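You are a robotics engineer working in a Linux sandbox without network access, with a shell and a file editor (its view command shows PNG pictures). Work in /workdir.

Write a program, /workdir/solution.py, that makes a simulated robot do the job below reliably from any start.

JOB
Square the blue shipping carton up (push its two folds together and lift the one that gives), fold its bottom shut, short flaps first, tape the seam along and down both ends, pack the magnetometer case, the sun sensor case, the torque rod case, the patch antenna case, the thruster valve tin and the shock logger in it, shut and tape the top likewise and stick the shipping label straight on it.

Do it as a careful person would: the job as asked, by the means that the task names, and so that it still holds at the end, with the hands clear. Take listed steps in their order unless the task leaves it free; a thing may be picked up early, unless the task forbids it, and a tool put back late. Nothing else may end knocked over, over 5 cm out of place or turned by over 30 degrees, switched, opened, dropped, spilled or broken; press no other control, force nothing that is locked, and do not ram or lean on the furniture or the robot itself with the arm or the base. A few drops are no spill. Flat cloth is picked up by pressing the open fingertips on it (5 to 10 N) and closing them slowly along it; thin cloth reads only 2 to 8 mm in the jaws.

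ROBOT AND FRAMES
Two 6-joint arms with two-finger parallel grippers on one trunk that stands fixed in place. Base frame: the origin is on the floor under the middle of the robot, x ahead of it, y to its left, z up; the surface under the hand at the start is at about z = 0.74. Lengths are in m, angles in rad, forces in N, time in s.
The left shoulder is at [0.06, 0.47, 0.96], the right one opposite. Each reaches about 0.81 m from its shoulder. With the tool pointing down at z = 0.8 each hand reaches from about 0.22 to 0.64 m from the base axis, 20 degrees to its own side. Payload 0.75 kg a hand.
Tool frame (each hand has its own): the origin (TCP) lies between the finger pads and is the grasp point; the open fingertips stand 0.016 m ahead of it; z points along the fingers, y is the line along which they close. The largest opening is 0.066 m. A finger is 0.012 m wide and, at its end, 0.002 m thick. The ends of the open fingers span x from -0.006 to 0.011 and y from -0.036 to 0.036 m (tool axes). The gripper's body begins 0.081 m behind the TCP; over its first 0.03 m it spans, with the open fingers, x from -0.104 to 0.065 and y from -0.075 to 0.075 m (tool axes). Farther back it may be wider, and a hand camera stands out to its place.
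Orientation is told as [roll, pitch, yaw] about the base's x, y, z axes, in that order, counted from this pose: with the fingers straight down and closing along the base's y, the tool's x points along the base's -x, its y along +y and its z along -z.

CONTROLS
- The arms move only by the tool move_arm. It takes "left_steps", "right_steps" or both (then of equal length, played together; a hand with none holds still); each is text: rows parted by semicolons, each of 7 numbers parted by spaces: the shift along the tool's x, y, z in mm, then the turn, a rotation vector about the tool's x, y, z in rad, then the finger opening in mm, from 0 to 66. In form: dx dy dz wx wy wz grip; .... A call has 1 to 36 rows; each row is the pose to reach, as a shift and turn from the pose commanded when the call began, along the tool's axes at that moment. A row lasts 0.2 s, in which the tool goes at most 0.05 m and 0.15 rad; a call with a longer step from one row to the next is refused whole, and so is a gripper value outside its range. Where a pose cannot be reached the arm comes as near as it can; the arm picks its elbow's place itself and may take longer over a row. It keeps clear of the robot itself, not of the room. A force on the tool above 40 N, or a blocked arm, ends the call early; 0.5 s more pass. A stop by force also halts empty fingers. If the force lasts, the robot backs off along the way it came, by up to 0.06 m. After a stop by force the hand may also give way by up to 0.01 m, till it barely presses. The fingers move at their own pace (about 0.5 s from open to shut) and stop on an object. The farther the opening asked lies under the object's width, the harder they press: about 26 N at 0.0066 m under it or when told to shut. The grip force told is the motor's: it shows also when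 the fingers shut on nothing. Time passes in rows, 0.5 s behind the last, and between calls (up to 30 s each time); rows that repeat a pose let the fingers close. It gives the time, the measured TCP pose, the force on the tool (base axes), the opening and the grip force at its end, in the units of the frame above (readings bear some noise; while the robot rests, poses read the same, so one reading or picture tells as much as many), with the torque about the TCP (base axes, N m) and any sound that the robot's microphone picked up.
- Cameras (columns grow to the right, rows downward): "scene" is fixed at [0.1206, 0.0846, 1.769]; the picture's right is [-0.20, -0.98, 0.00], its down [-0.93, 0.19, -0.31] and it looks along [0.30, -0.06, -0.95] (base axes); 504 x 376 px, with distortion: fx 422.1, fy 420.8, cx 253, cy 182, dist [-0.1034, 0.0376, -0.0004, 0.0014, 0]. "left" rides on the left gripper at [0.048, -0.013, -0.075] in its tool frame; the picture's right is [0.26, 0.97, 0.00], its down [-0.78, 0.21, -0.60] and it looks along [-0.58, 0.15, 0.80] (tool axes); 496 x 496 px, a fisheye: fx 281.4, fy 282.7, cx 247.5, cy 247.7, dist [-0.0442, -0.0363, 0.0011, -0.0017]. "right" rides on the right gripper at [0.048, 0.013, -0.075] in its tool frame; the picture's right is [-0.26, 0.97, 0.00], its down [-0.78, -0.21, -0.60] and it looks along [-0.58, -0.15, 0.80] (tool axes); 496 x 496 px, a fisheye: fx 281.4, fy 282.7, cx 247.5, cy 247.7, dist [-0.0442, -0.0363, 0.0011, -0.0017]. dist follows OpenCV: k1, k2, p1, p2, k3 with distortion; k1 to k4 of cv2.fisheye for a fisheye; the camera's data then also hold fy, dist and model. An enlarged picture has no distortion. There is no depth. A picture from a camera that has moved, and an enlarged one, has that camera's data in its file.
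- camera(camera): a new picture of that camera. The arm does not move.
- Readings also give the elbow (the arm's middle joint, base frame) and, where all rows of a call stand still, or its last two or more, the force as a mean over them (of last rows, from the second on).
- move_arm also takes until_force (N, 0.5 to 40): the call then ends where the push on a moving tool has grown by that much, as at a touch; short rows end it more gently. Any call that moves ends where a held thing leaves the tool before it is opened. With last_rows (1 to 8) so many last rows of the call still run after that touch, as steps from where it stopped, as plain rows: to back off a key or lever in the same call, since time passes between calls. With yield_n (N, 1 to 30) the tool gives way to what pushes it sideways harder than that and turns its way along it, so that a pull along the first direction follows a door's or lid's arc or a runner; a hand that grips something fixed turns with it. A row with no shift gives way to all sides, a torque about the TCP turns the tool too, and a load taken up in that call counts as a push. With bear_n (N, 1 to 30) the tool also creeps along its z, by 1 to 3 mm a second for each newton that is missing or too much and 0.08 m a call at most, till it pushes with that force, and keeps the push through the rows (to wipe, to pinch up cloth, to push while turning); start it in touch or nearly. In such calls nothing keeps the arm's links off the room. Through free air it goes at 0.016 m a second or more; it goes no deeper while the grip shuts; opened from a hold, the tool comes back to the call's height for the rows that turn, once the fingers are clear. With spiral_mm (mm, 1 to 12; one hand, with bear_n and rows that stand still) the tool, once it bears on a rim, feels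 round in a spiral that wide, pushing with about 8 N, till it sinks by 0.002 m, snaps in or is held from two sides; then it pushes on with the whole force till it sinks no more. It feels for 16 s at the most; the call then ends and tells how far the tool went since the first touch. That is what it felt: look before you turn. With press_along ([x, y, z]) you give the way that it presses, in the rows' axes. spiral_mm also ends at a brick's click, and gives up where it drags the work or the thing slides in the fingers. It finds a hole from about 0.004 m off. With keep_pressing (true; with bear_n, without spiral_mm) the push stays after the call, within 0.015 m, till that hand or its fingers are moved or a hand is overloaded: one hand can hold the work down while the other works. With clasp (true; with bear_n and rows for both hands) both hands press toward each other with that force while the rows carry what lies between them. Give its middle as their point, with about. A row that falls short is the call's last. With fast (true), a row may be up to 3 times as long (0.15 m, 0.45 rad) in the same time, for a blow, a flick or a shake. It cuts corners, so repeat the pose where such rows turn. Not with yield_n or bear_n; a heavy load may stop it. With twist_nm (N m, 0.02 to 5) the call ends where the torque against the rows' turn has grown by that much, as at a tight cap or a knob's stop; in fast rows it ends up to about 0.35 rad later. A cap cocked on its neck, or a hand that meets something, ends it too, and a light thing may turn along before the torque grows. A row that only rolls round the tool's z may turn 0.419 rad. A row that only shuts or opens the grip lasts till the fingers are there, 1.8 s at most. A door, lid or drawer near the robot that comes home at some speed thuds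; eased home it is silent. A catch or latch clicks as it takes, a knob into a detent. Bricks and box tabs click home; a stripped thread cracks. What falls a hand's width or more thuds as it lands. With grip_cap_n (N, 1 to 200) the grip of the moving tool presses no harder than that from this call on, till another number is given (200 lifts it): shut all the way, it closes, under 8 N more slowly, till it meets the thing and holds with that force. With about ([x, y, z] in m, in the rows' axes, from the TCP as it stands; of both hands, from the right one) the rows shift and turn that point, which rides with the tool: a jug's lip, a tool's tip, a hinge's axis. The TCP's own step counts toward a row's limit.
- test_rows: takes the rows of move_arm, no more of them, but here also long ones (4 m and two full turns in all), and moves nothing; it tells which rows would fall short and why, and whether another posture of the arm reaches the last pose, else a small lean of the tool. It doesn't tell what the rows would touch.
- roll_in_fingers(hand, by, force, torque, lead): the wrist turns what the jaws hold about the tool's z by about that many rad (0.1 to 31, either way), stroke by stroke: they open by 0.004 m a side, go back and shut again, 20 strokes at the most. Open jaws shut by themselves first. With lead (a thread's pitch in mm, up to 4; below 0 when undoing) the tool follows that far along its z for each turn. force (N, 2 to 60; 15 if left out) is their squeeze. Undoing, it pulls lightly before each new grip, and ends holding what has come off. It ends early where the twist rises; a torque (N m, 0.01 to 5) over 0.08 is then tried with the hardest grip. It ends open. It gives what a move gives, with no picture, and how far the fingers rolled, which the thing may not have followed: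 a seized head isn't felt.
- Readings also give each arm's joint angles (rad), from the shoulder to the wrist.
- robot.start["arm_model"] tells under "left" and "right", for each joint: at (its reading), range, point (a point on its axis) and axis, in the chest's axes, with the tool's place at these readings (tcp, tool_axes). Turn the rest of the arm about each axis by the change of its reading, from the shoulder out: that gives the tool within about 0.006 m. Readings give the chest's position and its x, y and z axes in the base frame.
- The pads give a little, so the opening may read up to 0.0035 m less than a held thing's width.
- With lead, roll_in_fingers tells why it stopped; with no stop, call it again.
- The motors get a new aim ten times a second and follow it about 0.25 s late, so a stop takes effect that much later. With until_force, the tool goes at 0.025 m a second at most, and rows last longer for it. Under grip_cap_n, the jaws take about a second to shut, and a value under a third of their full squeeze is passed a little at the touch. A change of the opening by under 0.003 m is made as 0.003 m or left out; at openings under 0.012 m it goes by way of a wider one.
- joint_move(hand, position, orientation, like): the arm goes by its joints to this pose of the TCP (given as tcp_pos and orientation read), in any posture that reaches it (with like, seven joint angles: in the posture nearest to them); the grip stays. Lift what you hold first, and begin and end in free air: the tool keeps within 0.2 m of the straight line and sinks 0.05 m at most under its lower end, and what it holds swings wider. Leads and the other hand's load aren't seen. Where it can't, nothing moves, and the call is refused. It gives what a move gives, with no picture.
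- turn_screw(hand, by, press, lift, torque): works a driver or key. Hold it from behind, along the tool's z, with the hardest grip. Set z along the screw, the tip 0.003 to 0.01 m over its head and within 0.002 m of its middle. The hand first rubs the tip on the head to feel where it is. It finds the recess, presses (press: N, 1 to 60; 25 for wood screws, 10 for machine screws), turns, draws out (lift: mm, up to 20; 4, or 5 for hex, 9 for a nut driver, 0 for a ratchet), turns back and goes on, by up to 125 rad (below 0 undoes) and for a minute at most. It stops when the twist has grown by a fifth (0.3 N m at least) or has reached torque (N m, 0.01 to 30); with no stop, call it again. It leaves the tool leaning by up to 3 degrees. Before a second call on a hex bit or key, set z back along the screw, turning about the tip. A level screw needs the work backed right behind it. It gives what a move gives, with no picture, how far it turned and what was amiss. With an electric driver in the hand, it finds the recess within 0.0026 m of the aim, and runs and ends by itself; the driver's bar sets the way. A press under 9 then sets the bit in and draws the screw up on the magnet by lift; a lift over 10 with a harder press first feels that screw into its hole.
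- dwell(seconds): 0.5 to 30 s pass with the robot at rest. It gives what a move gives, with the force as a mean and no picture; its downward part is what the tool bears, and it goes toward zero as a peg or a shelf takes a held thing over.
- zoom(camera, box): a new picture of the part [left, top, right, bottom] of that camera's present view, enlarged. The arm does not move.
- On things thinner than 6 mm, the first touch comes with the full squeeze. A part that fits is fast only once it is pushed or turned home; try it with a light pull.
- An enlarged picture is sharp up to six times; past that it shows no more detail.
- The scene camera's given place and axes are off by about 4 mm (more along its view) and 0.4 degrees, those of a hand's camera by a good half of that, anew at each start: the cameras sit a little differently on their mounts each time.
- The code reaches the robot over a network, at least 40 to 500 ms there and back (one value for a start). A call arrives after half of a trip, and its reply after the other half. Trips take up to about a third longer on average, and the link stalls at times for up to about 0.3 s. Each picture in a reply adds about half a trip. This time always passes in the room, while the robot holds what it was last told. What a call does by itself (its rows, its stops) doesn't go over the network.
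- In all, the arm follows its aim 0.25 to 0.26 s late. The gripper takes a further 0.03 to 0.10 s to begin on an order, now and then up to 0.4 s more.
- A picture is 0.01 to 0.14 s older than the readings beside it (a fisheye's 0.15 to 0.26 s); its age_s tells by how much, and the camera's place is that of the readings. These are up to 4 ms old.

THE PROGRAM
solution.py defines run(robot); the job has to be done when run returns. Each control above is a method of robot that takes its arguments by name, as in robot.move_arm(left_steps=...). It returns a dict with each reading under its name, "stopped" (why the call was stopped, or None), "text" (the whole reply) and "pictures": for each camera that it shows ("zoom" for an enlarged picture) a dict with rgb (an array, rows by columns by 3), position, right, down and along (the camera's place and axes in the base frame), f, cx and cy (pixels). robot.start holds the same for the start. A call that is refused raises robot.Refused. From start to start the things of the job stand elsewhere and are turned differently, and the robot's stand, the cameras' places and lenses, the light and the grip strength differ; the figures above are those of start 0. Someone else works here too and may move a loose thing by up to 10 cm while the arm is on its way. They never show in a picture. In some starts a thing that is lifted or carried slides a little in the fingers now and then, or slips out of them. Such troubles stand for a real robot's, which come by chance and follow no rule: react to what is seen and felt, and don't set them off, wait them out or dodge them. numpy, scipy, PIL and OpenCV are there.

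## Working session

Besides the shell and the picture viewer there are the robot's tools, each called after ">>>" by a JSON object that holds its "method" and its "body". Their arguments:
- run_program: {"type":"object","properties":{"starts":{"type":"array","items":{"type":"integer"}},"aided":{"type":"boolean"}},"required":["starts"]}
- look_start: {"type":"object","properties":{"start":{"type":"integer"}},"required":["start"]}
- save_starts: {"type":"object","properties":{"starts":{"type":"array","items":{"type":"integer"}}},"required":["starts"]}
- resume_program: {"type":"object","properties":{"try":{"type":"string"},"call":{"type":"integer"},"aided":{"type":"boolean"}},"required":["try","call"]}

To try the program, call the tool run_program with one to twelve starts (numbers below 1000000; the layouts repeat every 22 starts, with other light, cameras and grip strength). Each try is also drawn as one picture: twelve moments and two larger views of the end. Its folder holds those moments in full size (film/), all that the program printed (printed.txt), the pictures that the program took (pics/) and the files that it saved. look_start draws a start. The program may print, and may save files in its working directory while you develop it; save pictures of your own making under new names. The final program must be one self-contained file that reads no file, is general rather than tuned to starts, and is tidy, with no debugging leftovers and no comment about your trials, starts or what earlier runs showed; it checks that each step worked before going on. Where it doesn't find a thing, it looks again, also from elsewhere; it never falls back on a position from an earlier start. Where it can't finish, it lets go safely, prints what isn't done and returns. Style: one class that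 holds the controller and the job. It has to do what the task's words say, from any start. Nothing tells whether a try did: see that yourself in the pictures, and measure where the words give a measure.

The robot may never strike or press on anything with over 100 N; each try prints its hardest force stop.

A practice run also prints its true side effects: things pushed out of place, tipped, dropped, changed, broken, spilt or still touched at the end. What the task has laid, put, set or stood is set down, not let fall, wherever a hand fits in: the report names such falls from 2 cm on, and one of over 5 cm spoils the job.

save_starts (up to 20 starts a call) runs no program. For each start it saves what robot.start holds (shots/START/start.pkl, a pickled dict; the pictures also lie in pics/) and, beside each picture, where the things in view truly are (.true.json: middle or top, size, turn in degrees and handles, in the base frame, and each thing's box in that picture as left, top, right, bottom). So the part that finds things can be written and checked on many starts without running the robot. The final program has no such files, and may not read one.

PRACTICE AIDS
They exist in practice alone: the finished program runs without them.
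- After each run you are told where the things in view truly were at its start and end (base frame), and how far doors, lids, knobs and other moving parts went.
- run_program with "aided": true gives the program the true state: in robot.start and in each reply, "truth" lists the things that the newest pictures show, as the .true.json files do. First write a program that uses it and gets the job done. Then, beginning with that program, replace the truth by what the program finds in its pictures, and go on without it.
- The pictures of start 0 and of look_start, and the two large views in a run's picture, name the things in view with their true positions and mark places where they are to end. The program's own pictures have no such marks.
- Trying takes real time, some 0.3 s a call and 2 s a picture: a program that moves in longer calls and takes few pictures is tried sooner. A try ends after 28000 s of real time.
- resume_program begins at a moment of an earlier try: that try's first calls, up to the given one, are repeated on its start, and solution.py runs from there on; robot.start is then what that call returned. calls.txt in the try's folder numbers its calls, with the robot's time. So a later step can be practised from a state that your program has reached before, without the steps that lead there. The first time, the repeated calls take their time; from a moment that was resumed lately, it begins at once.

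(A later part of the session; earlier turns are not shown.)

```bash
cd /workdir; cat src/30_motion.py src/65_tape.py
```

```text
class Packer:
    """The controller and the job."""

    def __init__(self, robot):
        self.robot = robot
        self.reading = robot.start
        self.state = np.zeros(sum(len(spread) for spread in SPREADS.values()))
        self.doubt = np.diag(np.concatenate(list(SPREADS.values())) ** 2)
        self.base, self.lower_flaps, self.packed, self.ease = {}, 0, [], 0
        self.fixtures = {"platform": PLATFORM, "table": box((0.7, 0, TABLE - 0.1), (1.1, 2.4, 0.2))}
        self.holding, self.held = dict.fromkeys(HANDS), {hand: [] for hand in HANDS}
        self.grip = {hand: OPEN for hand in HANDS}
        self.load = {hand: NO_LOAD for hand in HANDS}
        self.sent, self.joints, self.side, self.stance = {}, {}, {}, {}
        self.holds, self.taken_from, self.heard = {GUN: GUN_HOLD}, {}, []
        self.lenses = robot.start["pictures"]
        self.mounts = {hand: inverse(self.read_pose(hand)) @ camera_pose(self.lenses[hand]) for hand in HANDS}
        self.random = np.random.default_rng(0)
        for hand in HANDS:
            self.hold_still(hand)

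    # ------------------------------------------------------------ moving

    def call(self, control, **arguments):
        reply = getattr(self.robot, control)(**arguments)
        if "left_tcp_pos" in reply:
            self.reading = reply
        self.heard += re.findall(r"\b(?:rip|snap|thud)\b", reply["text"])
        return reply

    def read_pose(self, hand):
        R = Rotation.from_euler("xyz", self.reading[hand + "_orientation"]).as_matrix() @ FINGERS_DOWN
        return backed(pose(self.reading[hand + "_tcp_pos"], R), -TIP)

    def read_joints(self, hand):
        q = np.delete(self.reading[hand + "_joint angles"], 2) * JOINT_SIGN[hand]
        exact = solve(hand, self.read_pose(hand), q)
        return q if exact is None else exact

    def hold_still(self, hand):
        """Command the hand to stay where it is, so that the pose that further rows start from is known."""
        q = self.joints[hand] = self.read_joints(hand)
        self.side[hand] = np.zeros(6)
        self.sent[hand] = forward(hand, q + drag(hand, q, self.side[hand], self.load[hand]))
        T = backed(self.sent[hand], TIP)
        self.call("joint_move", hand=hand, position=T[:3, 3].tolist(), like=np.insert(q * JOINT_SIGN[hand], 2, 0).tolist(),
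                  orientation=Rotation.from_matrix(T[:3, :3] @ FINGERS_DOWN).as_euler("xyz").tolist())

    def offsets(self, hand):
        return self.state[PART["zero", hand]] + self.state[PART["play", hand]]

    def at(self, hand):
        """Where the hand truly is."""
        return forward(hand, self.read_joints(hand) + self.offsets(hand))

    def aim(self, hand):
        """Where the hand was last told to be."""
        return forward(hand, self.joints[hand] + self.offsets(hand))

    def lag(self, hand):
        """How far something holds the fingertips off their aim."""
        return self.at(hand)[:3, 3] - self.aim(hand)[:3, 3]

    def gap(self, hand):
        return self.reading[hand + "_finger_gap"]

    def send(self, rows, **options):
        """Play rows of (joint angles, opening) for one hand or both. Tells whether they ran to their end."""
        aims = {}
        for hand in rows:
            aims[hand] = [(self.sent[hand], self.grip[hand])]
            for q, opening in rows[hand]:
                self.side[hand] = np.clip(self.side[hand] + (q - self.joints[hand]) / 0.0015, -1, 1)
                self.joints[hand], self.grip[hand] = q, opening
                aims[hand].append((forward(hand, q + drag(hand, q, self.side[hand], self.load[hand])), opening))
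        fine = {hand: [] for hand in rows}
        for i in range(len(aims[hand]) - 1):
            steps = [apart(backed(a[i][0], TIP), backed(a[i + 1][0], TIP)) for a in aims.values()]
            parts = 1 + int((np.array(steps) / (0.048, 0.145)).max())
            for hand, a in aims.items():
                fine[hand] += [(blend(a[i][0], a[i + 1][0], (k + 1) / parts), a[i + 1][1]) for k in range(parts)]
        for first in range(0, len(fine[hand]), 36):
            text = {}
            for hand in rows:
                origin, lines = inverse(backed(self.sent[hand], TIP)), []
                for T, opening in fine[hand][first:first + 36]:
                    step = origin @ backed(T, TIP)
                    numbers = [*step[:3, 3] * 1000, *rotvec(step[:3, :3]), min(opening, OPEN) * 1000]
                    lines.append(" ".join(f"{n:.5f}" for n in numbers))
                    self.sent[hand] = T
                text[hand + "_steps"] = "; ".join(lines)
            stopped = self.call("move_arm", **text, **options)["stopped"]
            for hand in rows if stopped else ():
                self.hold_still(hand)
            for hand, name in self.holding.items():
                if name and ("left the tool" in str(stopped) if name == LABEL else self.gap(hand) < 0.008):
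                    self.lose(hand)
            if stopped:
                return False
        return True

    def move(self, paths, speed=0.15, rest=0, **options):
        """Lead one hand or both through key poses, each a pose or a pair of pose and opening."""
        keys = {}
        for hand, path in paths.items():
            keys[hand] = [(self.aim(hand), self.grip[hand])]
            for key in path if isinstance(path, list) else [path]:
                keys[hand].append(key if isinstance(key, tuple) else (key, keys[hand][-1][1]))
        rows = {hand: [(self.joints[hand], None)] for hand in paths}
        for i in range(len(keys[hand]) - 1):
            steps = np.array([apart(k[i][0], k[i + 1][0]) for k in keys.values()])
            parts = 1 + int((steps / (0.2 * speed, min(0.125, 1.2 * speed))).max())
            for part in range(parts):
                goals = {hand: self.joints_for(hand, blend(k[i][0], k[i + 1][0], (part + 1) / parts), rows[hand][-1][0])
                         for hand, k in keys.items()}
                shoulder = max(abs(q[1] - rows[hand][-1][0][1]) for hand, q in goals.items())
                for hand, q in goals.items():
                    between = np.linspace(rows[hand][-1][0], q, 2 + int(shoulder / (0.4 * speed + 0.002)))
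                    rows[hand] += [(q, keys[hand][i + 1][1]) for q in between[1:]]
        return self.send({hand: r[1:] + r[-1:] * rest for hand, r in rows.items()}, **options)

    def joints_for(self, hand, T, near):
        """What the joints have to read for the hand to be at a pose."""
        q = solve(hand, T, near + self.offsets(hand))
        if q is None:
            raise Failed(f"the {hand} hand can't reach {np.round(T[:3, 3], 2)}")
        return q - self.offsets(hand)

    def pressing(self, hand, T, force):
        """The aim that makes the soft arm push with a force while its fingertips are at a pose."""
        q = solve(hand, T, self.posture(hand))
        if q is None:
            return T
        _, points, axes = chain(hand, q)
        return forward(hand, q + COMPLIANCE * (np.cross(T[:3, 3] - points, force) * axes).sum(1))

    def set_grip(self, openings, **options):
        return self.send({hand: [(self.joints[hand], g)] * 3 for hand, g in openings.items()}, **options)

    def hold(self, hand, name, hold):
        """Note that a hand, at a pose in a thing's frame, has taken that thing up."""
        self.holding[hand], self.holds[name] = name, hold
        self.held[hand] = [balls_round(placed(inverse(hold), SHAPES[name]))]
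        self.taken_from.setdefault(name, self.where(name))
        del self.base[name]

    def lose(self, hand):
        name = self.holding[hand]
        T = self.at(hand) @ inverse(self.holds[name])
        self.expect(name, upright((*T[:2, 3], TABLE + HEIGHTS[name]), azimuth(T[:3, 0])))
        self.let_go(hand, 0.04)
        raise Failed(f"the {name} slipped out of the {hand} hand")

    def let_go(self, hand, opening):
        self.taken_from.pop(self.holding[hand], None)
        self.holding[hand], self.held[hand], self.load[hand] = None, [], NO_LOAD
        self.set_grip({hand: opening}, grip_cap_n=200)

    # ------------------------------------------------------------ finding a way

    def surroundings(self, *but):
        """The boxes of all that is known to stand about, save the things named."""
        return np.vstack([boxes for name, boxes in self.fixtures.items() if name not in but]
                         + [self.boxes(name) for name in self.base if name not in but])

    def posture(self, hand):
        return self.joints[hand] + self.offsets(hand)

    def room(self, hand, *but, opening=None, laden=True):
        """A function that tells how far the arm, at some joint angles, keeps from all but the things or the arm named."""
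        boxes, other = self.surroundings(*but), OTHER[hand]
        other = arm_balls(other, PARK[other] if other in but else self.posture(other), self.grip[other], *self.held[other])

        def gap(q):
            balls = arm_balls(hand, q, self.grip[hand] if opening is None else opening, *self.held[hand] * laden)
            return min(clearance(balls, boxes), (cdist(balls[:, :3], other[:, :3]) - balls[:, 3:] - other[:, 3]).min())
        return gap

    def way(self, hand, goal, opening):
        """The shortest clear way to some joint angles that is found among postures round its two ends."""
        start, gap = self.posture(hand), self.room(hand, opening=opening)
        ends = [(forward(hand, q), q, gap(q)) for q in (start, goal)]

        def clear(q):
            T = forward(hand, q)
            needed = min(0.035, *[own - 0.004 + 0.2 * np.dot(apart(T, end), (1, 0.1)) for end, _, own in ends])
            return joint_room(q) > 0.03 and gap(q) > needed

        def stops():
            for end, q, _ in ends:
                for by in (0.06, 0.12, 0.2):
                    for T in (backed(end, by), shifted(end, UP * by), shifted(backed(end, by), UP * by)):
                        yield solve(hand, T, q)
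            for _ in range(60):
                q = start + (goal - start) * self.random.random()
                q[:3] += (PARK[hand] - q)[:3] * self.random.random(3) ** 2
                yield q + self.random.normal(0, 0.2, 6)

        nodes, checked, more = [start, goal], {}, stops()
        while True:
            cost = cdist(np.multiply(nodes, SWING), np.multiply(nodes, SWING)) + 0.05
            for pair, good in checked.items():
                cost[pair] *= good
            before, route = dijkstra(cost, indices=0, return_predecessors=True)[1], [1]
            while route[0] > 0:
                route.insert(0, before[route[0]])
            if route[0] < 0:
                fresh = [q for q in more if q is not None and clear(q)]
                if not fresh:
                    return None
                nodes += fresh
                continue
            for pair in zip(route, route[1:]):
                if pair not in checked:
                    checked[pair] = all(map(clear, np.linspace(*[nodes[i] for i in pair], 3 + int(cost[pair] / 0.02))))
                if not checked[pair]:
                    break
            else:
                return [nodes[i] for i in route]

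    def travel(self, hand, goal, opening=None, near=None, speed=0.2):
        """Take the hand through free air to a pose or to joint angles."""
        q = goal if np.ndim(goal) == 1 else solve(hand, goal, near)
        opening = self.grip[hand] if opening is None else opening
        way = q is not None and self.way(hand, q, opening)
        if not way:
            raise Failed(f"there is no clear way for the {hand} hand")
        self.forget(("play", hand))
        rows = []
        for a, b in zip(way, way[1:]):
            poses = [forward(hand, q) for q in np.linspace(a, b, 9)]
            parts = 1 + int(8 * (np.array(list(map(apart, poses, poses[1:]))) / (0.2 * speed, 0.65 * speed)).max())
            rows += [(q - self.offsets(hand), opening) for q in np.linspace(a, b, parts + 1)[1:]]
        if not self.send({hand: rows}):
            raise Failed(f"the {hand} hand was stopped on its way")

    def park(self, *hands):
        for hand in hands:
            if np.abs(self.joints[hand] - PARK[hand]).max() > 0.2:
                self.travel(hand, PARK[hand])

    def easiest(self, what, choices, paths, *but, least=0, most=0.9, **hand_as):
        """Of several choices the one whose paths, given for each hand, are easiest; the earlier of equal ones.

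        Gives that choice and, for each hand, the joint angles to begin with; self.ease tells how easy it is.
        """
        gaps = {hand: self.room(hand, *HANDS, *but, **hand_as) for hand in HANDS}
        self.ease, best = least, None
        for choice in choices:
            if self.ease >= most:
                break
            tried = {hand: rehearse(hand, poses, gaps[hand], least=self.ease) for hand, poses in paths(choice).items()}
            ease = min(most, *[ease for ease, _ in tried.values()])
            if ease > self.ease * (1.05 if best else 1):
                self.ease, best = ease, (choice, {hand: q for hand, (_, q) in tried.items()})
        if not best:
            raise Failed(f"there is no room to {what}")
        return best

    def ease_of(self, *searches, most=0.9):
        """How easy the hardest of several things is, each given as the choices and paths for easiest()."""
        try:
            for choices, paths, opening in searches:
                self.easiest("", choices, paths, CARTON, opening=opening, most=most)
                most = self.ease
        except Failed:
            return 0
        return most

    # ------------------------------------------------------------ taping

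    def see_held(self, name, hand, spread):
        """Measure how a thing sits in a hand, from which it may be off by a spread in the hand's axes."""
        T, before = self.at(hand), (self.state.copy(), self.doubt.copy())
        self.expect(name, T @ inverse(self.holds[name]))
        R, lever = T[:3, :3], self.where(name)[:3, 3] - backed(T, TIP)[:3, 3]
        effect = np.block([[R, np.cross(R.T, lever).T], [np.zeros((3, 3)), R]]) * spread
        self.doubt[PART[name], PART[name]] = effect @ effect.T
        self.held[hand] = []
        seen = self.see(name, hand, 0.012) or self.see(name, hand, 0.04)
        self.hold(hand, name, inverse(self.where(name)) @ self.at(hand))
        self.state, self.doubt = before
        return seen

    def on_nose(self, G, degrees):
        """The hand's pose with the gun in it tipped onto its nose, which draws back so as to take up no more room."""
        G = G @ pose((-0.057 * math.sin(rad(degrees)), 0, 0))
        return turned(G, G[:3, 1] * rad(degrees), apply(G, NOSE)) @ self.holds[GUN]

    def tipping(self, G):
        """The hand's poses while the gun, loose between the pads, turns from lying flat to how it is held."""
        T = self.on_nose(G, GUN_PITCH)
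        pads = [backed(self.on_nose(G, degrees), TIP)[:3, 3] for degrees in np.linspace(0, GUN_PITCH, 7)]
        return [shifted(T, p - pads[-1]) for p in pads]

    def gun_spot(self, G):
        """The gun's pose, turned a little if the wrist's stop is in the way there, and joint angles over its handle."""
        def path(G):
            T = self.tipping(G)[0]
            return {RIGHT: [backed(T, 0.09), T, shifted(self.on_nose(G, STEEP), UP * 0.03)]}

        choices = [turned(G, UP * rad(turn), (G @ GUN_GRASP)[:3, 3]) for turn in (0, 4, -4, 8, -8, 12, -12, 16, -16)]
        G, q = self.easiest("reach the tape gun", choices, path, GUN, "table", opening=0.04, most=0.4, laden=False)
        return G, q[RIGHT]

    def swing(self, G):
        """The hand's poses from over the gun's place to the carton. The gun hangs steeply, or it would slip round."""
        start, last = shifted(self.on_nose(G, STEEP), UP * 0.03), self.stroke(self.where(CARTON))[0]
        first, turn = azimuth(G[:3, 0]), azimuth(self.where(CARTON)[:3, 1]) - azimuth(G[:3, 0])

        def path(choice):
            place, pitch, way = choice
            hands = [upright((0, 0, 0), yaw) @ pitched(pitch) @ self.holds[GUN]
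                     for yaw in first + np.linspace(0, way * (way * turn % (2 * math.pi)), 7)]
            over = pose((*start[:2, 3], place[2]), hands[0][:3, :3])
            return {RIGHT: [start, over, *[pose(place, T[:3, :3]) for T in hands[1:]], last]}

        places = (0.38, -0.47, 1.01), (0.33, -0.5, 1.01), (0.4, -0.56, 1.01), (0.36, -0.45, 1.1)
        return path(self.easiest("swing the tape gun", itertools.product(places, (72, 62), (1, -1)), path, most=0.4)[0])[RIGHT]

    def take_gun(self):
        """Take the gun by its handle and tip it onto its nose, so that it hangs from the hand at a slant."""
        self.holds[GUN] = GUN_HOLD
        self.check_place(GUN)
        self.approach(GUN, lambda: {RIGHT: (self.gun_spot(self.where(GUN))[1], 0.04)})
        G = self.gun_spot(self.where(GUN))[0]
        self.move({RIGHT: self.tipping(G)[0]}, 0.06)
        self.set_grip({RIGHT: 0})
        if abs(self.gap(RIGHT) - 0.022) > 0.004:
            raise Failed("the tape gun's handle isn't between the fingers")
        self.set_grip({RIGHT: 0}, grip_cap_n=10)
        self.move({RIGHT: self.tipping(G)}, 0.05, rest=2)
        self.set_grip({RIGHT: 0}, grip_cap_n=200)
        self.hold(RIGHT, GUN, GUN_HOLD)
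        self.move({RIGHT: [self.on_nose(G, degrees) for degrees in np.linspace(GUN_PITCH, STEEP, 4)]}, 0.05)
        self.load[RIGHT] = 0.3, apply(inverse(GUN_HOLD), (0.02, -0.005, -0.005))
        self.move({RIGHT: shifted(self.on_nose(G, STEEP), UP * 0.03)}, 0.05)
        self.see_gun()
        self.move({RIGHT: self.swing(G)}, 0.1)

    def see_gun(self):
        return self.see_held(GUN, RIGHT, vec(0.005, 0.001, 0.005, 0.03, 0.1, 0.03))

    def lift_gun(self):
        """Take the gun from wherever it is at the carton to where the stroke begins."""
        T = self.where(CARTON)
        along, across, height = apply(inverse(T) @ self.at(RIGHT) @ inverse(self.holds[GUN]), ROLLER)
        if abs(across) < 0.05:
            self.roll((along, max(height - TOP, 0.04), along * 200), (-0.165, 0.045, -10), speed=0.06)

    def return_gun(self):
        if self.holding[RIGHT]:
            self.put_gun_back()

    def put_gun_back(self):
        G = self.gun_spot(self.gun_place)[0]
        self.move({RIGHT: self.swing(G)[-2::-1]}, 0.1)
        self.see_gun()
        self.move({RIGHT: [self.on_nose(G, degrees) for degrees in np.linspace(STEEP, GUN_PITCH, 4)]}, 0.04)
        self.set_grip({RIGHT: 0}, grip_cap_n=10)
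        self.load[RIGHT] = NO_LOAD
        self.move({RIGHT: self.tipping(G)[::-1]}, 0.05, rest=2)
        self.let_go(RIGHT, 0.04)
        self.move({RIGHT: backed(self.aim(RIGHT), 0.09)})
        self.expect(GUN, G)
        self.holds[GUN] = GUN_HOLD
        self.park(RIGHT)

    def rolling(self, T, *points):
        """The hand's poses for the gun's roller to be at points (along the seam, over the top, lean of the gun)."""
        guns = [facing((along, 0, TOP + height), (0, 1, 0), x=(-math.sin(rad(lean)), 0, -math.cos(rad(lean))))
                for along, height, lean in points]
        return [T @ gun @ pose(-ROLLER) @ self.holds[GUN] for gun in guns]

    def stroke(self, T):
        return self.rolling(T, (-0.165, 0.03, -15), (-0.152, -0.045, -48), (-0.135, 0.012, -48), (-0.11, 0.03, -5),
                            (0, 0.012, 5), (0.126, 0.012, 28), (0.155, 0, 68), (0.135, -0.055, 68), (0.16, 0.07, 40))

    def seam_search(self, T):
        return ([(along, turn) for turn in (10, 30, 50) for along in (0, 0.04)],
                lambda choice: {LEFT: [shifted(self.straddle(T), UP * 0.04), self.beside_seam(T, choice)]}, 0.04)

    def ease_of_taping(self, T, most=0.9):
        at_gun = placed(inverse(self.where(GUN) @ GUN_GRASP) @ T, self.hull())
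        most = min(most, clearance(np.vstack([finger_balls(0.04), PALM]), at_gun) / 0.035)
        return self.ease_of(([0], lambda _: {RIGHT: self.stroke(T)}, 0.02), self.long_flap_search(LEFT, T),
                            self.seam_search(T), self.long_flap_search(RIGHT, T), most=most)

    def roll(self, *points, speed=0.025):
        """Lead the gun's roller through points. Tells whether tape was heard to come off the roll."""
        def reachable(along, height, lean):
            poses = self.rolling(self.where(CARTON), *[(along, height, lean * share) for share in np.linspace(1, 0.6, 11)])
            return next((T for T in poses if spare_reach(RIGHT, T) > 0.012), poses[-1])

        self.heard.clear()
        if not self.move({RIGHT: [reachable(*point) for point in points]}, speed, rest=1):
            raise Failed("the tape gun was stopped")
        return "rip" in self.heard

    def press_roller(self, point, inward):
        """Step the roller from a point in the air into the card, until it trails its aim or pries the fingers open.

        Gives the point that is then aimed at.
        """
        def trails(aim):
            self.roll(aim)
            G = inverse(self.where(CARTON)) @ self.at(RIGHT) @ inverse(self.holds[GUN])
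            return vec((aim[:2] - (apply(G, ROLLER) - UP * TOP)[::2]) @ inward[:2], self.gap(RIGHT))

        self.roll(point, speed=0.04)
        self.see_gun()
        free = trails(point + inward * 0.006)
        for depth in np.arange(0.02, 0.052, 0.003):
            if (trails(point + inward * depth) - free > (0.009, 0.0004)).any():
                return point + inward * depth
        raise Failed("the tape gun doesn't meet the carton")

    def tape_stretch(self, point, inward, firmer, onward):
        """Set the roller on and roll it onward, again and harder if no tape is heard. Gives the aim at the end."""
        for aim in self.press_roller(point, inward) + np.outer(firmer + vec(0, 0.003, 0.006, 0.009), inward):
            if self.roll(aim, aim + onward, speed=0.02):
                return aim + onward
        raise Failed("the tape doesn't stick")

    def tape_wall(self, side, first, last, leans):
        """Tape an end wall from one height to another. The squarer the gun stands on it, the less it pries the fingers."""
        def path(lean):
            return {RIGHT: self.rolling(self.where(CARTON), (side * 0.155, first, lean), (side * 0.135, -0.058, lean))}

        try:
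            lean = self.easiest("", leans, path, CARTON, least=0.39, most=0.4)[0]
        except Failed:
            lean = leans[-1]
        return self.tape_stretch(vec(side * 0.155, first, lean), vec(-side, 0, 0), 0.004, vec(0, last - first, 0))

    def hold_beside_seam(self):
        T = self.where(CARTON)
        choice, q = self.easiest("hold the carton", *self.seam_search(T)[:2], CARTON, opening=0.04)
        H = self.beside_seam(T, choice)
        if self.at(LEFT)[2, 3] > H[2, 3] + 0.04:
            self.travel(LEFT, q[LEFT])
        self.move({LEFT: [shifted(self.straddle(T), UP * 0.04), (shifted(H, UP * 0.04), 0.04)]}, 0.1)
        self.move({LEFT: self.pressing(LEFT, H, -UP * 11)}, 0.04)

    def roll_off_top(self, height):
        self.roll((0.06, height, 12), (0.126, height + 0.002, 28), (0.138, height + 0.016, 35), (0.157, 0.028, 50))

    def tear_off(self):
        """Draw the gun away, which parts the tape, and clear the top. Tells whether all of the seam is seen taped."""
        self.roll((0.16, 0.07, 40), speed=0.06)
        self.move({LEFT: shifted(self.at(LEFT), UP * 0.06 - self.where(CARTON)[:3, 1] * 0.04)})
        self.park(LEFT)
        self.roll((0.05, 0.05, 20), (-0.165, 0.045, -10), speed=0.08)
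        self.see_carton([90] * 4, (48, 90, 48, 90))
        seam = apply(self.where(CARTON), [(u, 0, TOP) for u in np.linspace(-0.11, 0.11, 12)])
        view = self.view(SCENE, seam)
        return (sample(likeness(TAPE, view), project(view, seam)) > 0.5).all()

    def lay_tape(self):
        """Roll the tape up the right end wall, along the seam and down the left end wall."""
        landing, down = vec(-0.108, 0.034, -5), vec(0, -1, 0)
        along = self.tape_wall(-1, -0.042, 0.002, (-60, -56, -52, -48))[0]
        self.roll((along, 0.004, -45), (along, 0.03, -35), (-0.108, 0.034, -12))
        height = self.tape_stretch(landing, down, 0.006, vec(0.078, 0, 5))[1]
        self.hold_beside_seam()
        self.roll_off_top(height)
        along, height, _ = self.tape_wall(1, -0.005, -0.048, (82, 78, 74, 70, 66))
        self.roll((along, height, 60), (0.155, height, 50))
        for firmer in (0.007, 0.01, None):
            if self.tear_off():
                return
            if firmer:
                self.hold_beside_seam()
                aim = self.press_roller(landing, down) + down * firmer
                self.roll(aim)
                self.roll_off_top(aim[1])
        raise Failed("the tape has a gap")
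```

```bash
cd /workdir; cat src/70_pack.py src/75_label.py src/80_job.py src/y.py src/dev.py
```

```text
    # ------------------------------------------------------------ packing

    def item_grasps(self, name, pitches):
        """Ways (hand pose in the thing's frame, width, pitch) to take a thing from the table by two of its sides."""
        T = self.where(name)
        edges = [e for e in self.boxes(name)[:, 1:].reshape(-1, 3) if abs(e[2]) < 0.002 and 0.009 < math.hypot(*e) < 0.029]
        for roll, pitch, edge, sign in itertools.product((0, 12, -12), pitches, edges, (1, -1)):
            tip = (*T[:2, 3], TABLE + 0.006 + 0.00011 * abs(pitch) + 0.0005 * abs(roll))
            yield inverse(T) @ facing(tip, -UP, y=edge * sign) @ rolled(roll) @ pitched(pitch), 2 * math.hypot(*edge), pitch

    def best_grasp(self, name, then):
        """The easiest (ease, hand, grasp, joint angles over it); then(hand, grasp) tells how easy it is to go on with it."""
        T, best = self.where(name), (0,)

        def path(grasp):
            H = T @ grasp[0]
            return {hand: [backed(H, 0.085), H, shifted(backed(H, 0.03), UP * 0.03)]}

        for hand, pitch in itertools.product(sorted(HANDS, key=lambda hand: math.dist(SHOULDER[hand], T[:3, 3])), PITCHES):
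            grasps = list(self.item_grasps(name, [pitch]))
            try:
                grasp, q = self.easiest("take the " + name, grasps, path, name, "table", least=1.2 * best[0], most=0.7,
                                        opening=grasps[0][1] + 0.018)
            except Failed:
                continue
            ease = min(self.ease, then(hand, grasp))
            if ease > 1.2 * best[0]:
                best = ease, hand, grasp, q[hand]
        return best

    def pick(self, name, then):
        """Take a thing up from the table. Gives the hand that holds it, and the grasp."""
        chosen = []

        def plan():
            ease, *chosen[:] = self.best_grasp(name, then)
            if not ease:
                raise Failed(f"there is no room to take the {name}")
            self.park(OTHER[chosen[0]])
            return {chosen[0]: (chosen[2], chosen[1][1] + 0.018)}

        self.approach(name, plan)
        hand, (hold, width, _), _ = chosen
        H = self.where(name) @ hold
        self.move({hand: [backed(H, 0.035), backed(H, 0.012)]}, 0.08)
        self.move({hand: H}, 0.03, rest=1)
        self.set_grip({hand: 0})
        if abs(self.gap(hand) - width) > 0.006:
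            raise Failed(f"the {name} isn't between the fingers")
        self.hold(hand, name, hold)
        self.move({hand: [shifted(H, UP * 0.012), shifted(backed(H, 0.03), UP * 0.03)]}, 0.05)
        return chosen[:2]

    def put(self, hand, name, path, q):
        """Take what a hand holds to the start of a path, set it down at the end, and go back the same way."""
        self.travel(hand, q)
        self.move({hand: path[1:-1] + [blend(path[-2], path[-1], 0.7)]}, 0.07)
        self.move({hand: path[-1]}, 0.02, rest=1)
        if np.linalg.norm(self.lag(hand)) > 0.012:
            raise Failed(f"something is in the way of the {name}")
        T = self.at(hand) @ inverse(self.holds[name])
        self.let_go(hand, self.gap(hand) + 0.013)
        self.move({hand: path[-2::-1]}, 0.07)
        return T

    def set_aside(self, name):
        self.check_place(name)
        self.put_aside(self.pick(name, lambda *_: 1)[0])

    def put_aside(self, hand):
        """Set what a hand holds down on a free place that is easy to reach."""
        name = self.holding[hand]
        T, hold = self.taken_from[name], self.holds[name]
        taken = np.vstack([self.surroundings("table", "platform"), self.work_space()])

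        def path(choice):
            place, turn = choice
            H = turned(T @ hold, UP * turn, T[:3, 3])
            H = shifted(H, place - T[:3, 3] - UP * 0.001)
            return {hand: [shifted(backed(H, 0.03), UP * 0.04), shifted(H, UP * 0.02), H]}

        places = [p for p in level_grid((self.edge + 0.07, -0.6), (0.6, 0.6), 0.025, T[2, 3]).reshape(-1, 3)
                  if 0.3 < math.dist(p[:2], SHOULDER[hand][:2]) < 0.53]
        places.sort(key=lambda p: math.dist(p, T[:3, 3]) - 8 * min(clearance(vec(*p, 0)[None], taken), 0.085))
        lying = azimuth((T @ hold)[:3, 0])
        choices = [(p, azimuth(SHOULDER[hand] - p) - lying + rad(turn)) for p in places[:12] for turn in (0, 60, -60)]
        choice, q = self.easiest("set down the " + name, choices, path, "table", most=0.6)
        self.expect(name, resting_on(self.put(hand, name, path(choice)[hand], q[hand]), T))
        self.park(hand)
        self.check_place(name)

    def work_space(self):
        """Where the carton is going to stand, with a margin."""
        return placed(self.spots(ACROSS)[0], box((0, -0.02, 0), (LENGTH + 0.07, WIDTH + 0.11, 0.4)))

    def make_room(self):
        for name in ITEMS:
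            if clearance(balls_round(self.boxes(name)), self.work_space()) < 0:
                self.set_aside(name)

    def slot_search(self, hand, name, grasp, T):
        """Ways for a held thing into its slot. The gripper is nearly as wide as the carton, so it leans to the slot."""
        (x, y), (hold, width, own) = SLOTS[name], grasp
        walls, body = carton_boxes(SQUARE, np.zeros(4), SQUARE), np.vstack([finger_balls(width + 0.013), PALM])

        def path(choice):
            sign, pitch, lean = choice
            roll = math.degrees(math.asin(y * 0.9 / (0.112 * math.cos(rad(pitch)))))
            R = rolled(roll) @ facing((0, 0, 0), -UP, y=(0, sign, 0)) @ pitched(pitch)
            thing = corners(placed(R @ inverse(hold), SHAPES[name])).reshape(-1, 3)
            low = shifted(R, vec(x, y, FLOOR - thing[:, 2].min()) - thing.mean(0) * (1, 1, 0))
            high = shifted(turned(low, (0, rad(lean) * (1 if hand == LEFT else -1), 0), low[:3, 3]), vec(-0.3 * x, 0, 0.215))
            middle = shifted(low, UP * 0.11)
            return [high, blend(high, middle, 0.5), middle, shifted(low, UP * 0.045), low]

        def fits(choice):
            return min(clearance(np.c_[apply(H, body[:, :3]), body[:, 3]], walls[np.arange(12) % 3 < 2])
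                       for H in path(choice)) > 0.004

        pitches = [own + more for more in (0, 6, -6, 12, -12, 18, -18, 24, -24)
                   if -37 < own + more < 31 and ITEMS[name][0] * abs(more) < 1.5]
        choices = filter(fits, [(sign, pitch, lean) for pitch in pitches for lean in (0, 15, 30) for sign in (1, -1)])
        return choices, lambda choice: {hand: [T @ H for H in path(choice)]}, width

    def ease_of_packing(self, T, most=0.9):
        for name in ITEMS:
            hand = min(HANDS, key=lambda hand: math.dist(SHOULDER[hand], self.where(name)[:3, 3]))
            most = max(self.ease_of(self.slot_search(hand, name, next(self.item_grasps(name, [pitch])), T), most=most)
                       for pitch in (12, -24))
        return most

    def pack(self, name):
        def ease(hand, grasp):
            return self.ease_of(self.slot_search(hand, name, grasp, self.where(CARTON)), most=0.7)

        self.check_place(name)
        if self.best_grasp(name, ease)[0] < 0.3:
            self.set_aside(name)
        hand, grasp = self.pick(name, ease)
        self.see_carton()
        choices, path, _ = self.slot_search(hand, name, grasp, self.where(CARTON))
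        choice, q = self.easiest("pack the " + name, choices, path, CARTON, most=0.7, laden=False)
        self.put(hand, name, path(choice)[hand], q[hand])
        self.packed.append(name)

    # ------------------------------------------------------------ labelling

    def at_label(self, L, along, up, pitch):
        """The right hand, with one finger over the other, at the near end of a label."""
        return L @ pointing(vec(along - LABEL_SIZE[0] / 2, 0, up), vec(1, 0, 0), 90 - pitch, x=(0, 1, 0))

    def peeling(self, pitch):
        return [self.at_label(self.where(LABEL), along, up, pitch) for along, up in
                ((-0.06, 0.06), (-0.035, 0.01), (-0.01, 0), (0.012, -0.003), (0, 0.02), (-0.03, 0.07), (-0.1, 0.14))]

    def take_label(self):
        """Pinch the end of the label that stands out from its feeder, and peel it off."""
        chosen = []

        def plan():
            chosen[:] = self.easiest("take the label", (35, 42, 28, 50, 22), lambda pitch: {RIGHT: self.peeling(pitch)},
                                     LABEL, "feeder", opening=0.024, most=0.6)
            return {RIGHT: (chosen[1][RIGHT], OPEN)}

        self.approach(LABEL, plan)
        path = self.peeling(chosen[0])
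        self.move({RIGHT: [path[1], (path[2], 0.024)]}, 0.06)
        self.move({RIGHT: path[3]}, 0.03, rest=1)
        self.set_grip({RIGHT: 0})
        self.move({RIGHT: path[4:6]}, 0.03)
        self.move({RIGHT: path[6]}, 0.05)
        self.hold(RIGHT, LABEL, inverse(self.where(LABEL)) @ path[3])

    def stick_label(self):
        """Lay the label's far end on the near flap, press it on with the left hand, let go and press on the rest."""
        L = self.where(CARTON) @ pose((0, 0.042, TOP))

        def laying(height, back=0.0, pitch=25):
            return self.at_label(L, LABEL_SIZE[0] - math.sqrt(0.01 - height ** 2) - back, height, pitch)

        def finger(along, up):
            return L @ pointing(vec(along, 0, up), unit((-0.6, 1, 0)), 40, x=(1, 0, 0))

        def press(*alongs):
            for along in alongs:
                self.move({LEFT: [finger(along, 0.025), finger(along, 0.008)]}, 0.06)
                self.move({LEFT: self.pressing(LEFT, finger(along, 0), -UP * 8)}, 0.03, rest=2)
                self.move({LEFT: finger(along, 0.025)}, 0.06)

        q = self.easiest("lay the label", [0], lambda _: {RIGHT: [shifted(laying(0.06), UP * 0.03), laying(0.012)],
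                                                          LEFT: [finger(0.038, 0.06), finger(-0.038, 0)]}, CARTON, laden=False)[1]
        self.travel(RIGHT, q[RIGHT])
        self.move({RIGHT: [laying(height) for height in (0.06, 0.05, 0.04, 0.03, 0.02, 0.012)]}, 0.03)
        self.travel(LEFT, q[LEFT], 0)
        press(0.038, 0.005)
        self.let_go(RIGHT, 0.012)
        self.move({RIGHT: [laying(0.012, 0.03), laying(0.04, 0.045, 35)]}, 0.04)
        press(-0.038)
        self.move({LEFT: finger(0, 0.08)})
        self.park(*HANDS)
        self.expect(LABEL, L)

    def label(self):
        self.see_carton()
        if not self.holding[RIGHT]:
            self.take_label()
        self.stick_label()

    # ------------------------------------------------------------ the job

    def shut_and_tape(self):
        """Fold the upper flaps, the short ones first, and tape them, going on from where they are seen to be."""
        self.see_carton(self.flaps(), *[(a, 88, b, 88) for a, b in ((0, 0), (48, 48), (90, 48), (48, 90))], (0, 0, 0, 0))
        if self.flaps()[1::2].min() < 76:
            self.fold_short_flaps()
        if self.flaps()[::2].max() < 20:
            self.slide_open()
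        self.fold_long_flaps()
        self.take_gun()
        self.lay_tape()

    def turn_over(self):
        if not self.lower_flaps:
            self.lower_flaps = SQUARE
            self.expect_carton(self.where(CARTON) @ rolled(180), (90, 0, 0, 0, 0))
        self.make_room()
        self.stand_up(self.ease_of_packing)

    def clear_hands(self):
        """Draw the hands back from what they touch, lay down what they hold, and park them."""
        for hand in sorted(HANDS, key=lambda hand: bool(self.holding[hand])):
            name, T = self.holding[hand], self.at(hand)
            if not name and self.reading[hand + "_grip_force"] > 5:
                self.let_go(hand, self.gap(hand) + 0.015)
            path = [T, backed(T, 0.008), shifted(backed(T, 0.012), UP * 0.06)]
            if T[2, 3] < 1 and rehearse(hand, path, start=self.posture(hand))[0]:
                self.move({hand: path}, 0.06)
            if name == GUN:
                self.lift_gun()
                self.put_gun_back()
            elif name in ITEMS:
                self.put_aside(hand)
            self.park(hand)

    def attempt(self, step, *arguments):
        """Do a step. After a mishap, clear the hands and begin it anew, twice at the most."""
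        for last in (False, False, True):
            try:
                return step(*arguments)
            except (Failed, self.robot.Refused) as mishap:
                print(f"Mishap: {mishap}.")
                self.clear_hands()
                if last:
                    raise Failed(mishap) from None

    def steps(self):
        return [("find the things", self.survey), ("check the arms by their cameras", self.calibrate),
                ("make room", self.make_room), ("square the carton up", self.square_up),
                ("stand it bottom up", self.stand_up), ("shut and tape its bottom", self.shut_and_tape),
                ("put the tape gun down", self.return_gun), ("turn the carton over", self.turn_over),
                *[("pack the " + name, self.pack, name) for name in ITEMS],
                ("shut and tape the top", self.shut_and_tape), ("put the tape gun back", self.return_gun),
                ("stick the label on", self.label)]

    def do_job(self):
        steps = self.steps()
        try:
            while steps:
                self.attempt(*steps[0][1:])
                del steps[0]
            print("The carton is packed, taped and labelled.")
        except (Failed, self.robot.Refused) as mishap:
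            print(f"Stopped: {mishap}. Not done: {', '.join(words for words, *_ in steps)}.")


def run(robot):
    Packer(robot).do_job()
def run(robot, first=0, load=None, last=99):
    def go(s):
        for i, (words, *step) in list(enumerate(s.steps()))[first:last + 1]:
            print('==', i, words); s.attempt(*step); s.told(); s.checkpoint('s%d' % i)
            if i in (4, 6, 7, 15): T = s.where(CARTON); print('NOTE %.2f,%.2f,%d' % (*T[:2, 3], round(math.degrees(azimuth(T[:3, 0])))), 'e%.2f' % s.ease_of_taping(T) if i in (6, 15) else '')
            if i in (6, 8, 9, 10, 11, 12, 13, 15, 16): s.shot('p%02d' % i, SCENE, s.where(CARTON)[:3, 3] + UP * 0.04, 0.17)
    stages(robot, go, load=load)


import pickle, time
from PIL import Image
np.set_printoptions(precision=3, suppress=True, linewidth=200)
import builtins, os
def print(*a, **k):
    if os.getcwd() == '/tmp/dry': return builtins.print(*a, **k)
    with open('log.txt', 'a') as f: builtins.print(*a, **k, file=f)
NAMES = {'blue shipping carton': CARTON, 'red tape gun': GUN}
class Dev(Packer):
    def __init__(s, robot, resumed=False):
        s.n = 0; s.truth = {}; s.views = []; s.note(robot.start)
        if resumed: s.robot = robot; s.reading = robot.start
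        else: super().__init__(robot)
    def note(s, r):
        for t in r.get('truth', []) or []: s.truth[NAMES.get(t['name'], t['name'].replace('blue shipping carton ', ''))] = t
    def call(s, control, **k):
        s.n += 1; r = super().call(control, **k); s.note(r)
        if 'heard' in r.get('text', ''): print('      <%d %s>' % (s.n, r.get('heard')))
        if r.get('stopped'): s.show('STOP ' + str(r['stopped'])[:100])
        return r
    def show(s, tag=''):
        o = f"[{s.n}] t={s.reading['time']:.0f} {tag}"
        for h in HANDS:
            o += f" | {h[0]} {s.at(h)[:3,3]} e{np.round(s.lag(h)*1000).astype(int)} F{np.round(s.reading[h+'_force']).astype(int)} g{s.gap(h)*1000:.1f}" + (f"/{s.reading[h+'_grip_force']:.0f}" if s.reading[h+'_grip_force'] > 2 else '')
        print(o)
    def save(s, name):
        pickle.dump({k: v for k, v in s.__dict__.items() if k not in ('robot', 'reading', 'views')}, open(name + '.pkl', 'wb')); print('checkpoint', name, 'call', s.n)
    def checkpoint(s, name): s.last = np.r_[s.reading['time'], s.reading['left_tcp_pos'], s.reading['right_tcp_pos']]; s.save(name)
    def restore(s, path):
        f = Packer.__new__(Packer); f.hold_still = lambda h: None
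        try: Packer.__init__(f, s.robot)
        except Exception: pass
        del f.hold_still; s.__dict__.update(f.__dict__); s.__dict__.update(pickle.load(open(path, "rb")))
    def view(s, camera, points=None, margin=0.03):
        v = super().view(camera, points, margin); v['n'] = s.n; s.views.append(v); return v
    def drawn(s, name, view, state):
        v = dict(view, pose=s.true_camera(view, state)[0]); im = v['rgb'].copy(); im[v['hidden'] > 0] += np.uint8([25, 0, 0]) * (im[v['hidden'] > 0] < 200)
        b = s.boxes(name, state, True); e, sh, _ = rim(v, b)
        for u in project(v, rim_points(b, e, sh)): cv2.circle(im, tuple(np.round(u * 8).astype(int).tolist()), 8, (0, 255, 0), -1, shift=3)
        return im
    def fit(s, name, view, reach):
        r = super().fit(name, view, reach); T = s.where(name, r[1])
        if getattr(s, 'quiet', 0): return r
        Image.fromarray(s.drawn(name, view, r[1])).save(f"f{view['n']:04d}_{name.split()[0]}.png")
        print(f"  [{view['n']}] fit {name.split()[0]} {view['camera']} {r[0]:.2f} {T[:3,3]} {math.degrees(azimuth(T[:3,0])):.1f}", np.round(np.degrees(r[1][PART[FOLDS]])) if name == CARTON else '', np.round(np.degrees(r[1][PART['zero', view['camera']]] + r[1][PART['play', view['camera']]]), 1) if view['camera'] in HANDS else '')
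        return r
    def shot(s, name, cam=SCENE, p=None, r=0.22):
        v = s.view(cam, p, r)
        if name: Image.fromarray(v['rgb']).save(name + '.png')
        return v
    def told(s, tag=''):
        c = s.truth.get(CARTON); g = s.truth.get(GUN)
        print(tag, 'truth', c and (c['centre'], c['yaw'], c['tilt']), ' '.join(''.join(w[0] for w in k.split()) + f"={v['now']:.0f}" for k, v in s.truth.items() if 'now' in v), *(('gun', g['centre'], g['yaw'], g['tilt']) if g and getattr(s, 'gunlog', 0) else ()))
    def rep(s, name=None, p=(0.38, -0.02, 0.9), r=0.22): s.show(); s.shot(name, SCENE, p, r); s.told(name or '')
    def move(s, paths, speed=0.15, rest=0, **o):
        r = super().move(paths, speed, rest, **o); s.show('mv'); return r
    def easiest(s, what, *a, **k):
        r = super().easiest(what, *a, **k); print('  easiest', what, r[0], {h: np.round(q, 1) for h, q in r[1].items()}); return r
import traceback, re, glob, json
def stages(robot, *steps, load=None):
    s = Dev(robot, bool(load))
    if load:
        st = re.search(r'start(\d+)', os.environ.get('DRY', '') or os.getcwd()); st = st and st.group(1)
        for f in sorted(glob.glob(f'/workdir/runs/*/{load}.pkl'))[::-1]:
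            d = pickle.load(open(f, 'rb'))
            if os.environ.get('DRY') and f'start{st}/' in f or not os.environ.get('DRY') and np.allclose(d['last'][1:], np.r_[robot.start['left_tcp_pos'], robot.start['right_tcp_pos']], atol=0.002) and abs(d['last'][0] - robot.start['time']) < 31: s.restore(f); print('from', f); break
        else: raise SystemExit('no checkpoint')
        if os.environ.get('DRY'): s.call('dwell', seconds=0.5)
    try:
        for i, step in enumerate(steps):
            print('==', getattr(step, '__name__', step)); s.whys = 0 if i == len(steps) - 1 - int(os.environ.get('BACK', 0)) or not os.environ.get('DRY') else 99
            if isinstance(step, str) and step[0] == '>': s.last = np.r_[s.reading['time'], s.reading['left_tcp_pos'], s.reading['right_tcp_pos']]; s.save(step[1:])
            elif isinstance(step, str): getattr(s, step)(); s.told()
            else: step(s); s.told()
    except Exception: print(traceback.format_exc()[-900:])
    s.show('end'); return s
def why(s, hand, poses, *but, opening=None):
    o = []
    for q in postures(hand, poses[0]):
        w = dict(room=9, reach=9, bend=9, gap=(9, ''))
        for i, T in enumerate(poses):
            q = solve(hand, T, q)
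            if q is None: w['lost'] = i; break
            b = arm_balls(hand, q, s.grip[hand] if opening is None else opening, *s.held[hand])
            g = min([(round(clearance(b, x), 3), n[:6], i) for n, x in {**s.fixtures, **{n: s.boxes(n) for n in s.base}}.items() if n not in but])
            w.update(room=round(min(w['room'], joint_room(q)), 2), reach=round(min(w['reach'], spare_reach(hand, T)), 3), bend=round(min(w['bend'], abs(q[4])), 2), gap=min(w['gap'], g))
        o.append(str(w).replace('np.float64', ''))
    return ' || '.join(o)
def brief(c): return [brief(v) for v in c] if isinstance(c, tuple) else c if isinstance(c, str) else 'T' if np.ndim(c) > 1 else np.round(c, 3).tolist()
def easiest_dev(s, what, choices, paths, *but, **k):
    choices = list(choices)
    try: r = Packer.easiest(s, what, choices, paths, *but, **k)
    except Failed:
        if k.get('least') or not what and not os.environ.get('THEN'): raise
        s.whys = getattr(s, 'whys', 0) + 1
        for c in choices[::1 + len(choices) // int(os.environ.get('WHY', 4))] * (s.whys <= int(os.environ.get('WHYS', 0 if os.environ.get('DRY') else 2))):
            for h, p in paths(c).items(): print('   why', brief(c), h, why(s, h, p, *but, opening=k.get('opening')))
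        raise
    if not what: return r
    e = {h: round(rehearse(h, p, s.room(h, *HANDS, *but, opening=k.get('opening'), laden=k.get('laden', True)), r[1][h])[0], 2) for h, p in paths(r[0]).items()}
    s.lines = getattr(s, 'lines', {}); s.lines[what, tuple(r[1])] = ('  easiest', what, brief(r[0]), {h[0]: (float(e[h]), np.round(q, 1).tolist()) for h, q in r[1].items()}); return r
Dev.easiest = easiest_dev

def travel_dev(s, *a, **k):
    for l in getattr(s, 'lines', {}).values(): print(*l)
    s.lines = {}; return Packer.travel(s, *a, **k)
Dev.travel = travel_dev
```

```bash
cd /workdir; ls runs/096_start9 runs/096_start9/film | head -50; tail -50 runs/096_start9/log.txt | cut -c1-220
```

```text
runs/096_start9:
calls.txt
f0006_carton.png
f0009_magnetometer.png
f0010_sun.png
f0011_torque.png
f0012_patch.png
f0013_thruster.png
f0014_shock.png
f0016_tape.png
f0017_shipping.png
f0020_carton.png
f0023_carton.png
f0026_carton.png
f0029_carton.png
f0033_carton.png
f0036_carton.png
f0039_carton.png
f0042_carton.png
f0044_sun.png
f0047_sun.png
f0058_sun.png
f0059_carton.png
f0063_carton.png
f0065_carton.png
f0076_carton.png
f0080_carton.png
f0082_carton.png
f0093_carton.png
f0094_magnetometer.png
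f0094_patch.png
f0094_shock.png
f0094_sun.png
f0094_tape.png
f0094_thruster.png
f0094_torque.png
f0095_magnetometer.png
f0099_carton.png
f0101_carton.png
f0112_carton.png
f0113_carton.png
f0117_carton.png
f0119_carton.png
f0126_carton.png
f0127_magnetometer.png
f0127_patch.png
f0127_shock.png
f0127_sun.png
f0127_tape.png
f0127_thruster.png
  [258] fit torque scene 0.71 [0.389 0.322 0.754] 91.9  
  [258] fit patch scene 0.57 [0.526 0.33  0.751] 82.9  
  [258] fit thruster scene 0.58 [0.59  0.184 0.756] 0.0  
  [258] fit shock scene 1.00 [0.435 0.23  0.75 ] 8.0  
  [258] fit tape scene 0.00 [ 0.417 -0.449  0.769] -141.5  
  [260] fit tape scene 0.00 [ 0.417 -0.449  0.769] -141.5  
  [262] fit tape scene 0.17 [ 0.506 -0.545  0.769] 138.3  
  [264] fit tape scene 0.17 [ 0.506 -0.545  0.769] 138.6  
  [271] fit tape scene 0.14 [ 0.522 -0.559  0.769] 138.1  
  [272] fit tape scene 0.19 [ 0.536 -0.581  0.769] 135.0  
  [273] fit tape scene 0.16 [ 0.369 -0.148  0.769] 136.7  
  [274] fit tape scene 0.18 [ 0.646 -0.348  0.769] 160.0  
  [279] fit tape right 0.03 [ 0.45  -0.501  0.769] 161.5  [ 0.2  0.1 -0.1  0.3 -1.2 -0.4]
  [284] fit tape right 0.11 [ 0.525 -0.551  0.769] 129.9  [ 0.2  0.1 -0.1  0.3 -1.2 -0.4]
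  [286] fit tape right 0.24 [ 0.451 -0.439  0.769] 130.9  [ 0.2  0.  -0.1  0.3 -1.2 -0.4]
  [288] fit tape right 0.13 [ 0.652 -0.615  0.769] -31.0  [ 0.2  0.1 -0.1  0.3 -1.1 -0.4]
Mishap: the tape gun is nowhere to be seen.
  [290] fit magnetometer scene 0.54 [ 0.572 -0.043  0.754] 150.7  
  [291] fit magnetometer scene 0.82 [ 0.573 -0.044  0.754] 150.5  
  [290] fit sun scene 1.00 [0.315 0.223 0.753] -43.2  
  [290] fit torque scene 0.73 [0.389 0.323 0.754] 92.0  
  [290] fit patch scene 0.57 [0.526 0.33  0.751] 82.9  
  [290] fit thruster scene 0.49 [0.589 0.184 0.756] 0.0  
  [292] fit thruster scene 0.98 [0.591 0.185 0.756] 0.0  
  [290] fit shock scene 1.00 [0.435 0.23  0.75 ] 8.0  
  [290] fit tape scene 0.00 [ 0.417 -0.449  0.769] -141.5  
  [293] fit tape scene 0.00 [ 0.417 -0.449  0.769] -141.5  
  [295] fit tape scene 0.17 [ 0.506 -0.545  0.769] 138.5  
  [297] fit tape scene 0.16 [ 0.506 -0.545  0.769] 138.5  
  [304] fit tape scene 0.14 [ 0.523 -0.559  0.769] 138.0  
  [305] fit tape scene 0.18 [ 0.536 -0.581  0.769] 135.2  
  [306] fit tape scene 0.12 [ 0.367 -0.151  0.769] 138.6  
  [307] fit tape scene 0.21 [ 0.639 -0.346  0.769] 160.6  
  [312] fit tape right 0.03 [ 0.448 -0.496  0.769] 163.8  [ 0.2  0.1 -0.1  0.3 -1.2 -0.4]
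  [317] fit tape right 0.12 [ 0.526 -0.552  0.769] 129.0  [ 0.2  0.1 -0.1  0.3 -1.2 -0.4]
  [319] fit tape right 0.24 [ 0.451 -0.438  0.769] 130.9  [ 0.2  0.1 -0.1  0.3 -1.1 -0.4]
  [321] fit tape right 0.14 [ 0.652 -0.619  0.769] -32.6  [ 0.2  0.1 -0.1  0.3 -1.1 -0.4]
Mishap: the tape gun is nowhere to be seen.
Traceback (most recent call last):
  File "solution.py", line 2012, in stages
    else: step(s); s.told()
          ~~~~^^^
  File "solution.py", line 2066, in go
    print('==', i, words); s.attempt(*step); s.told(); s.checkpoint('s%d' % i)
                           ~~~~~~~~~^^^^^^^
  File "solution.py", line 1913, in attempt
    raise Failed(mishap) from None
<run_path>.Failed: the tape gun is nowhere to be seen

[322] t=665 end | l [0.149 0.609 1.043] e[-1 -2  0] F[ 0 -1  0] g40.0 | r [ 0.15  -0.612  1.043] e[-1  0  0] F[ 2 -3  2] g40.0
```

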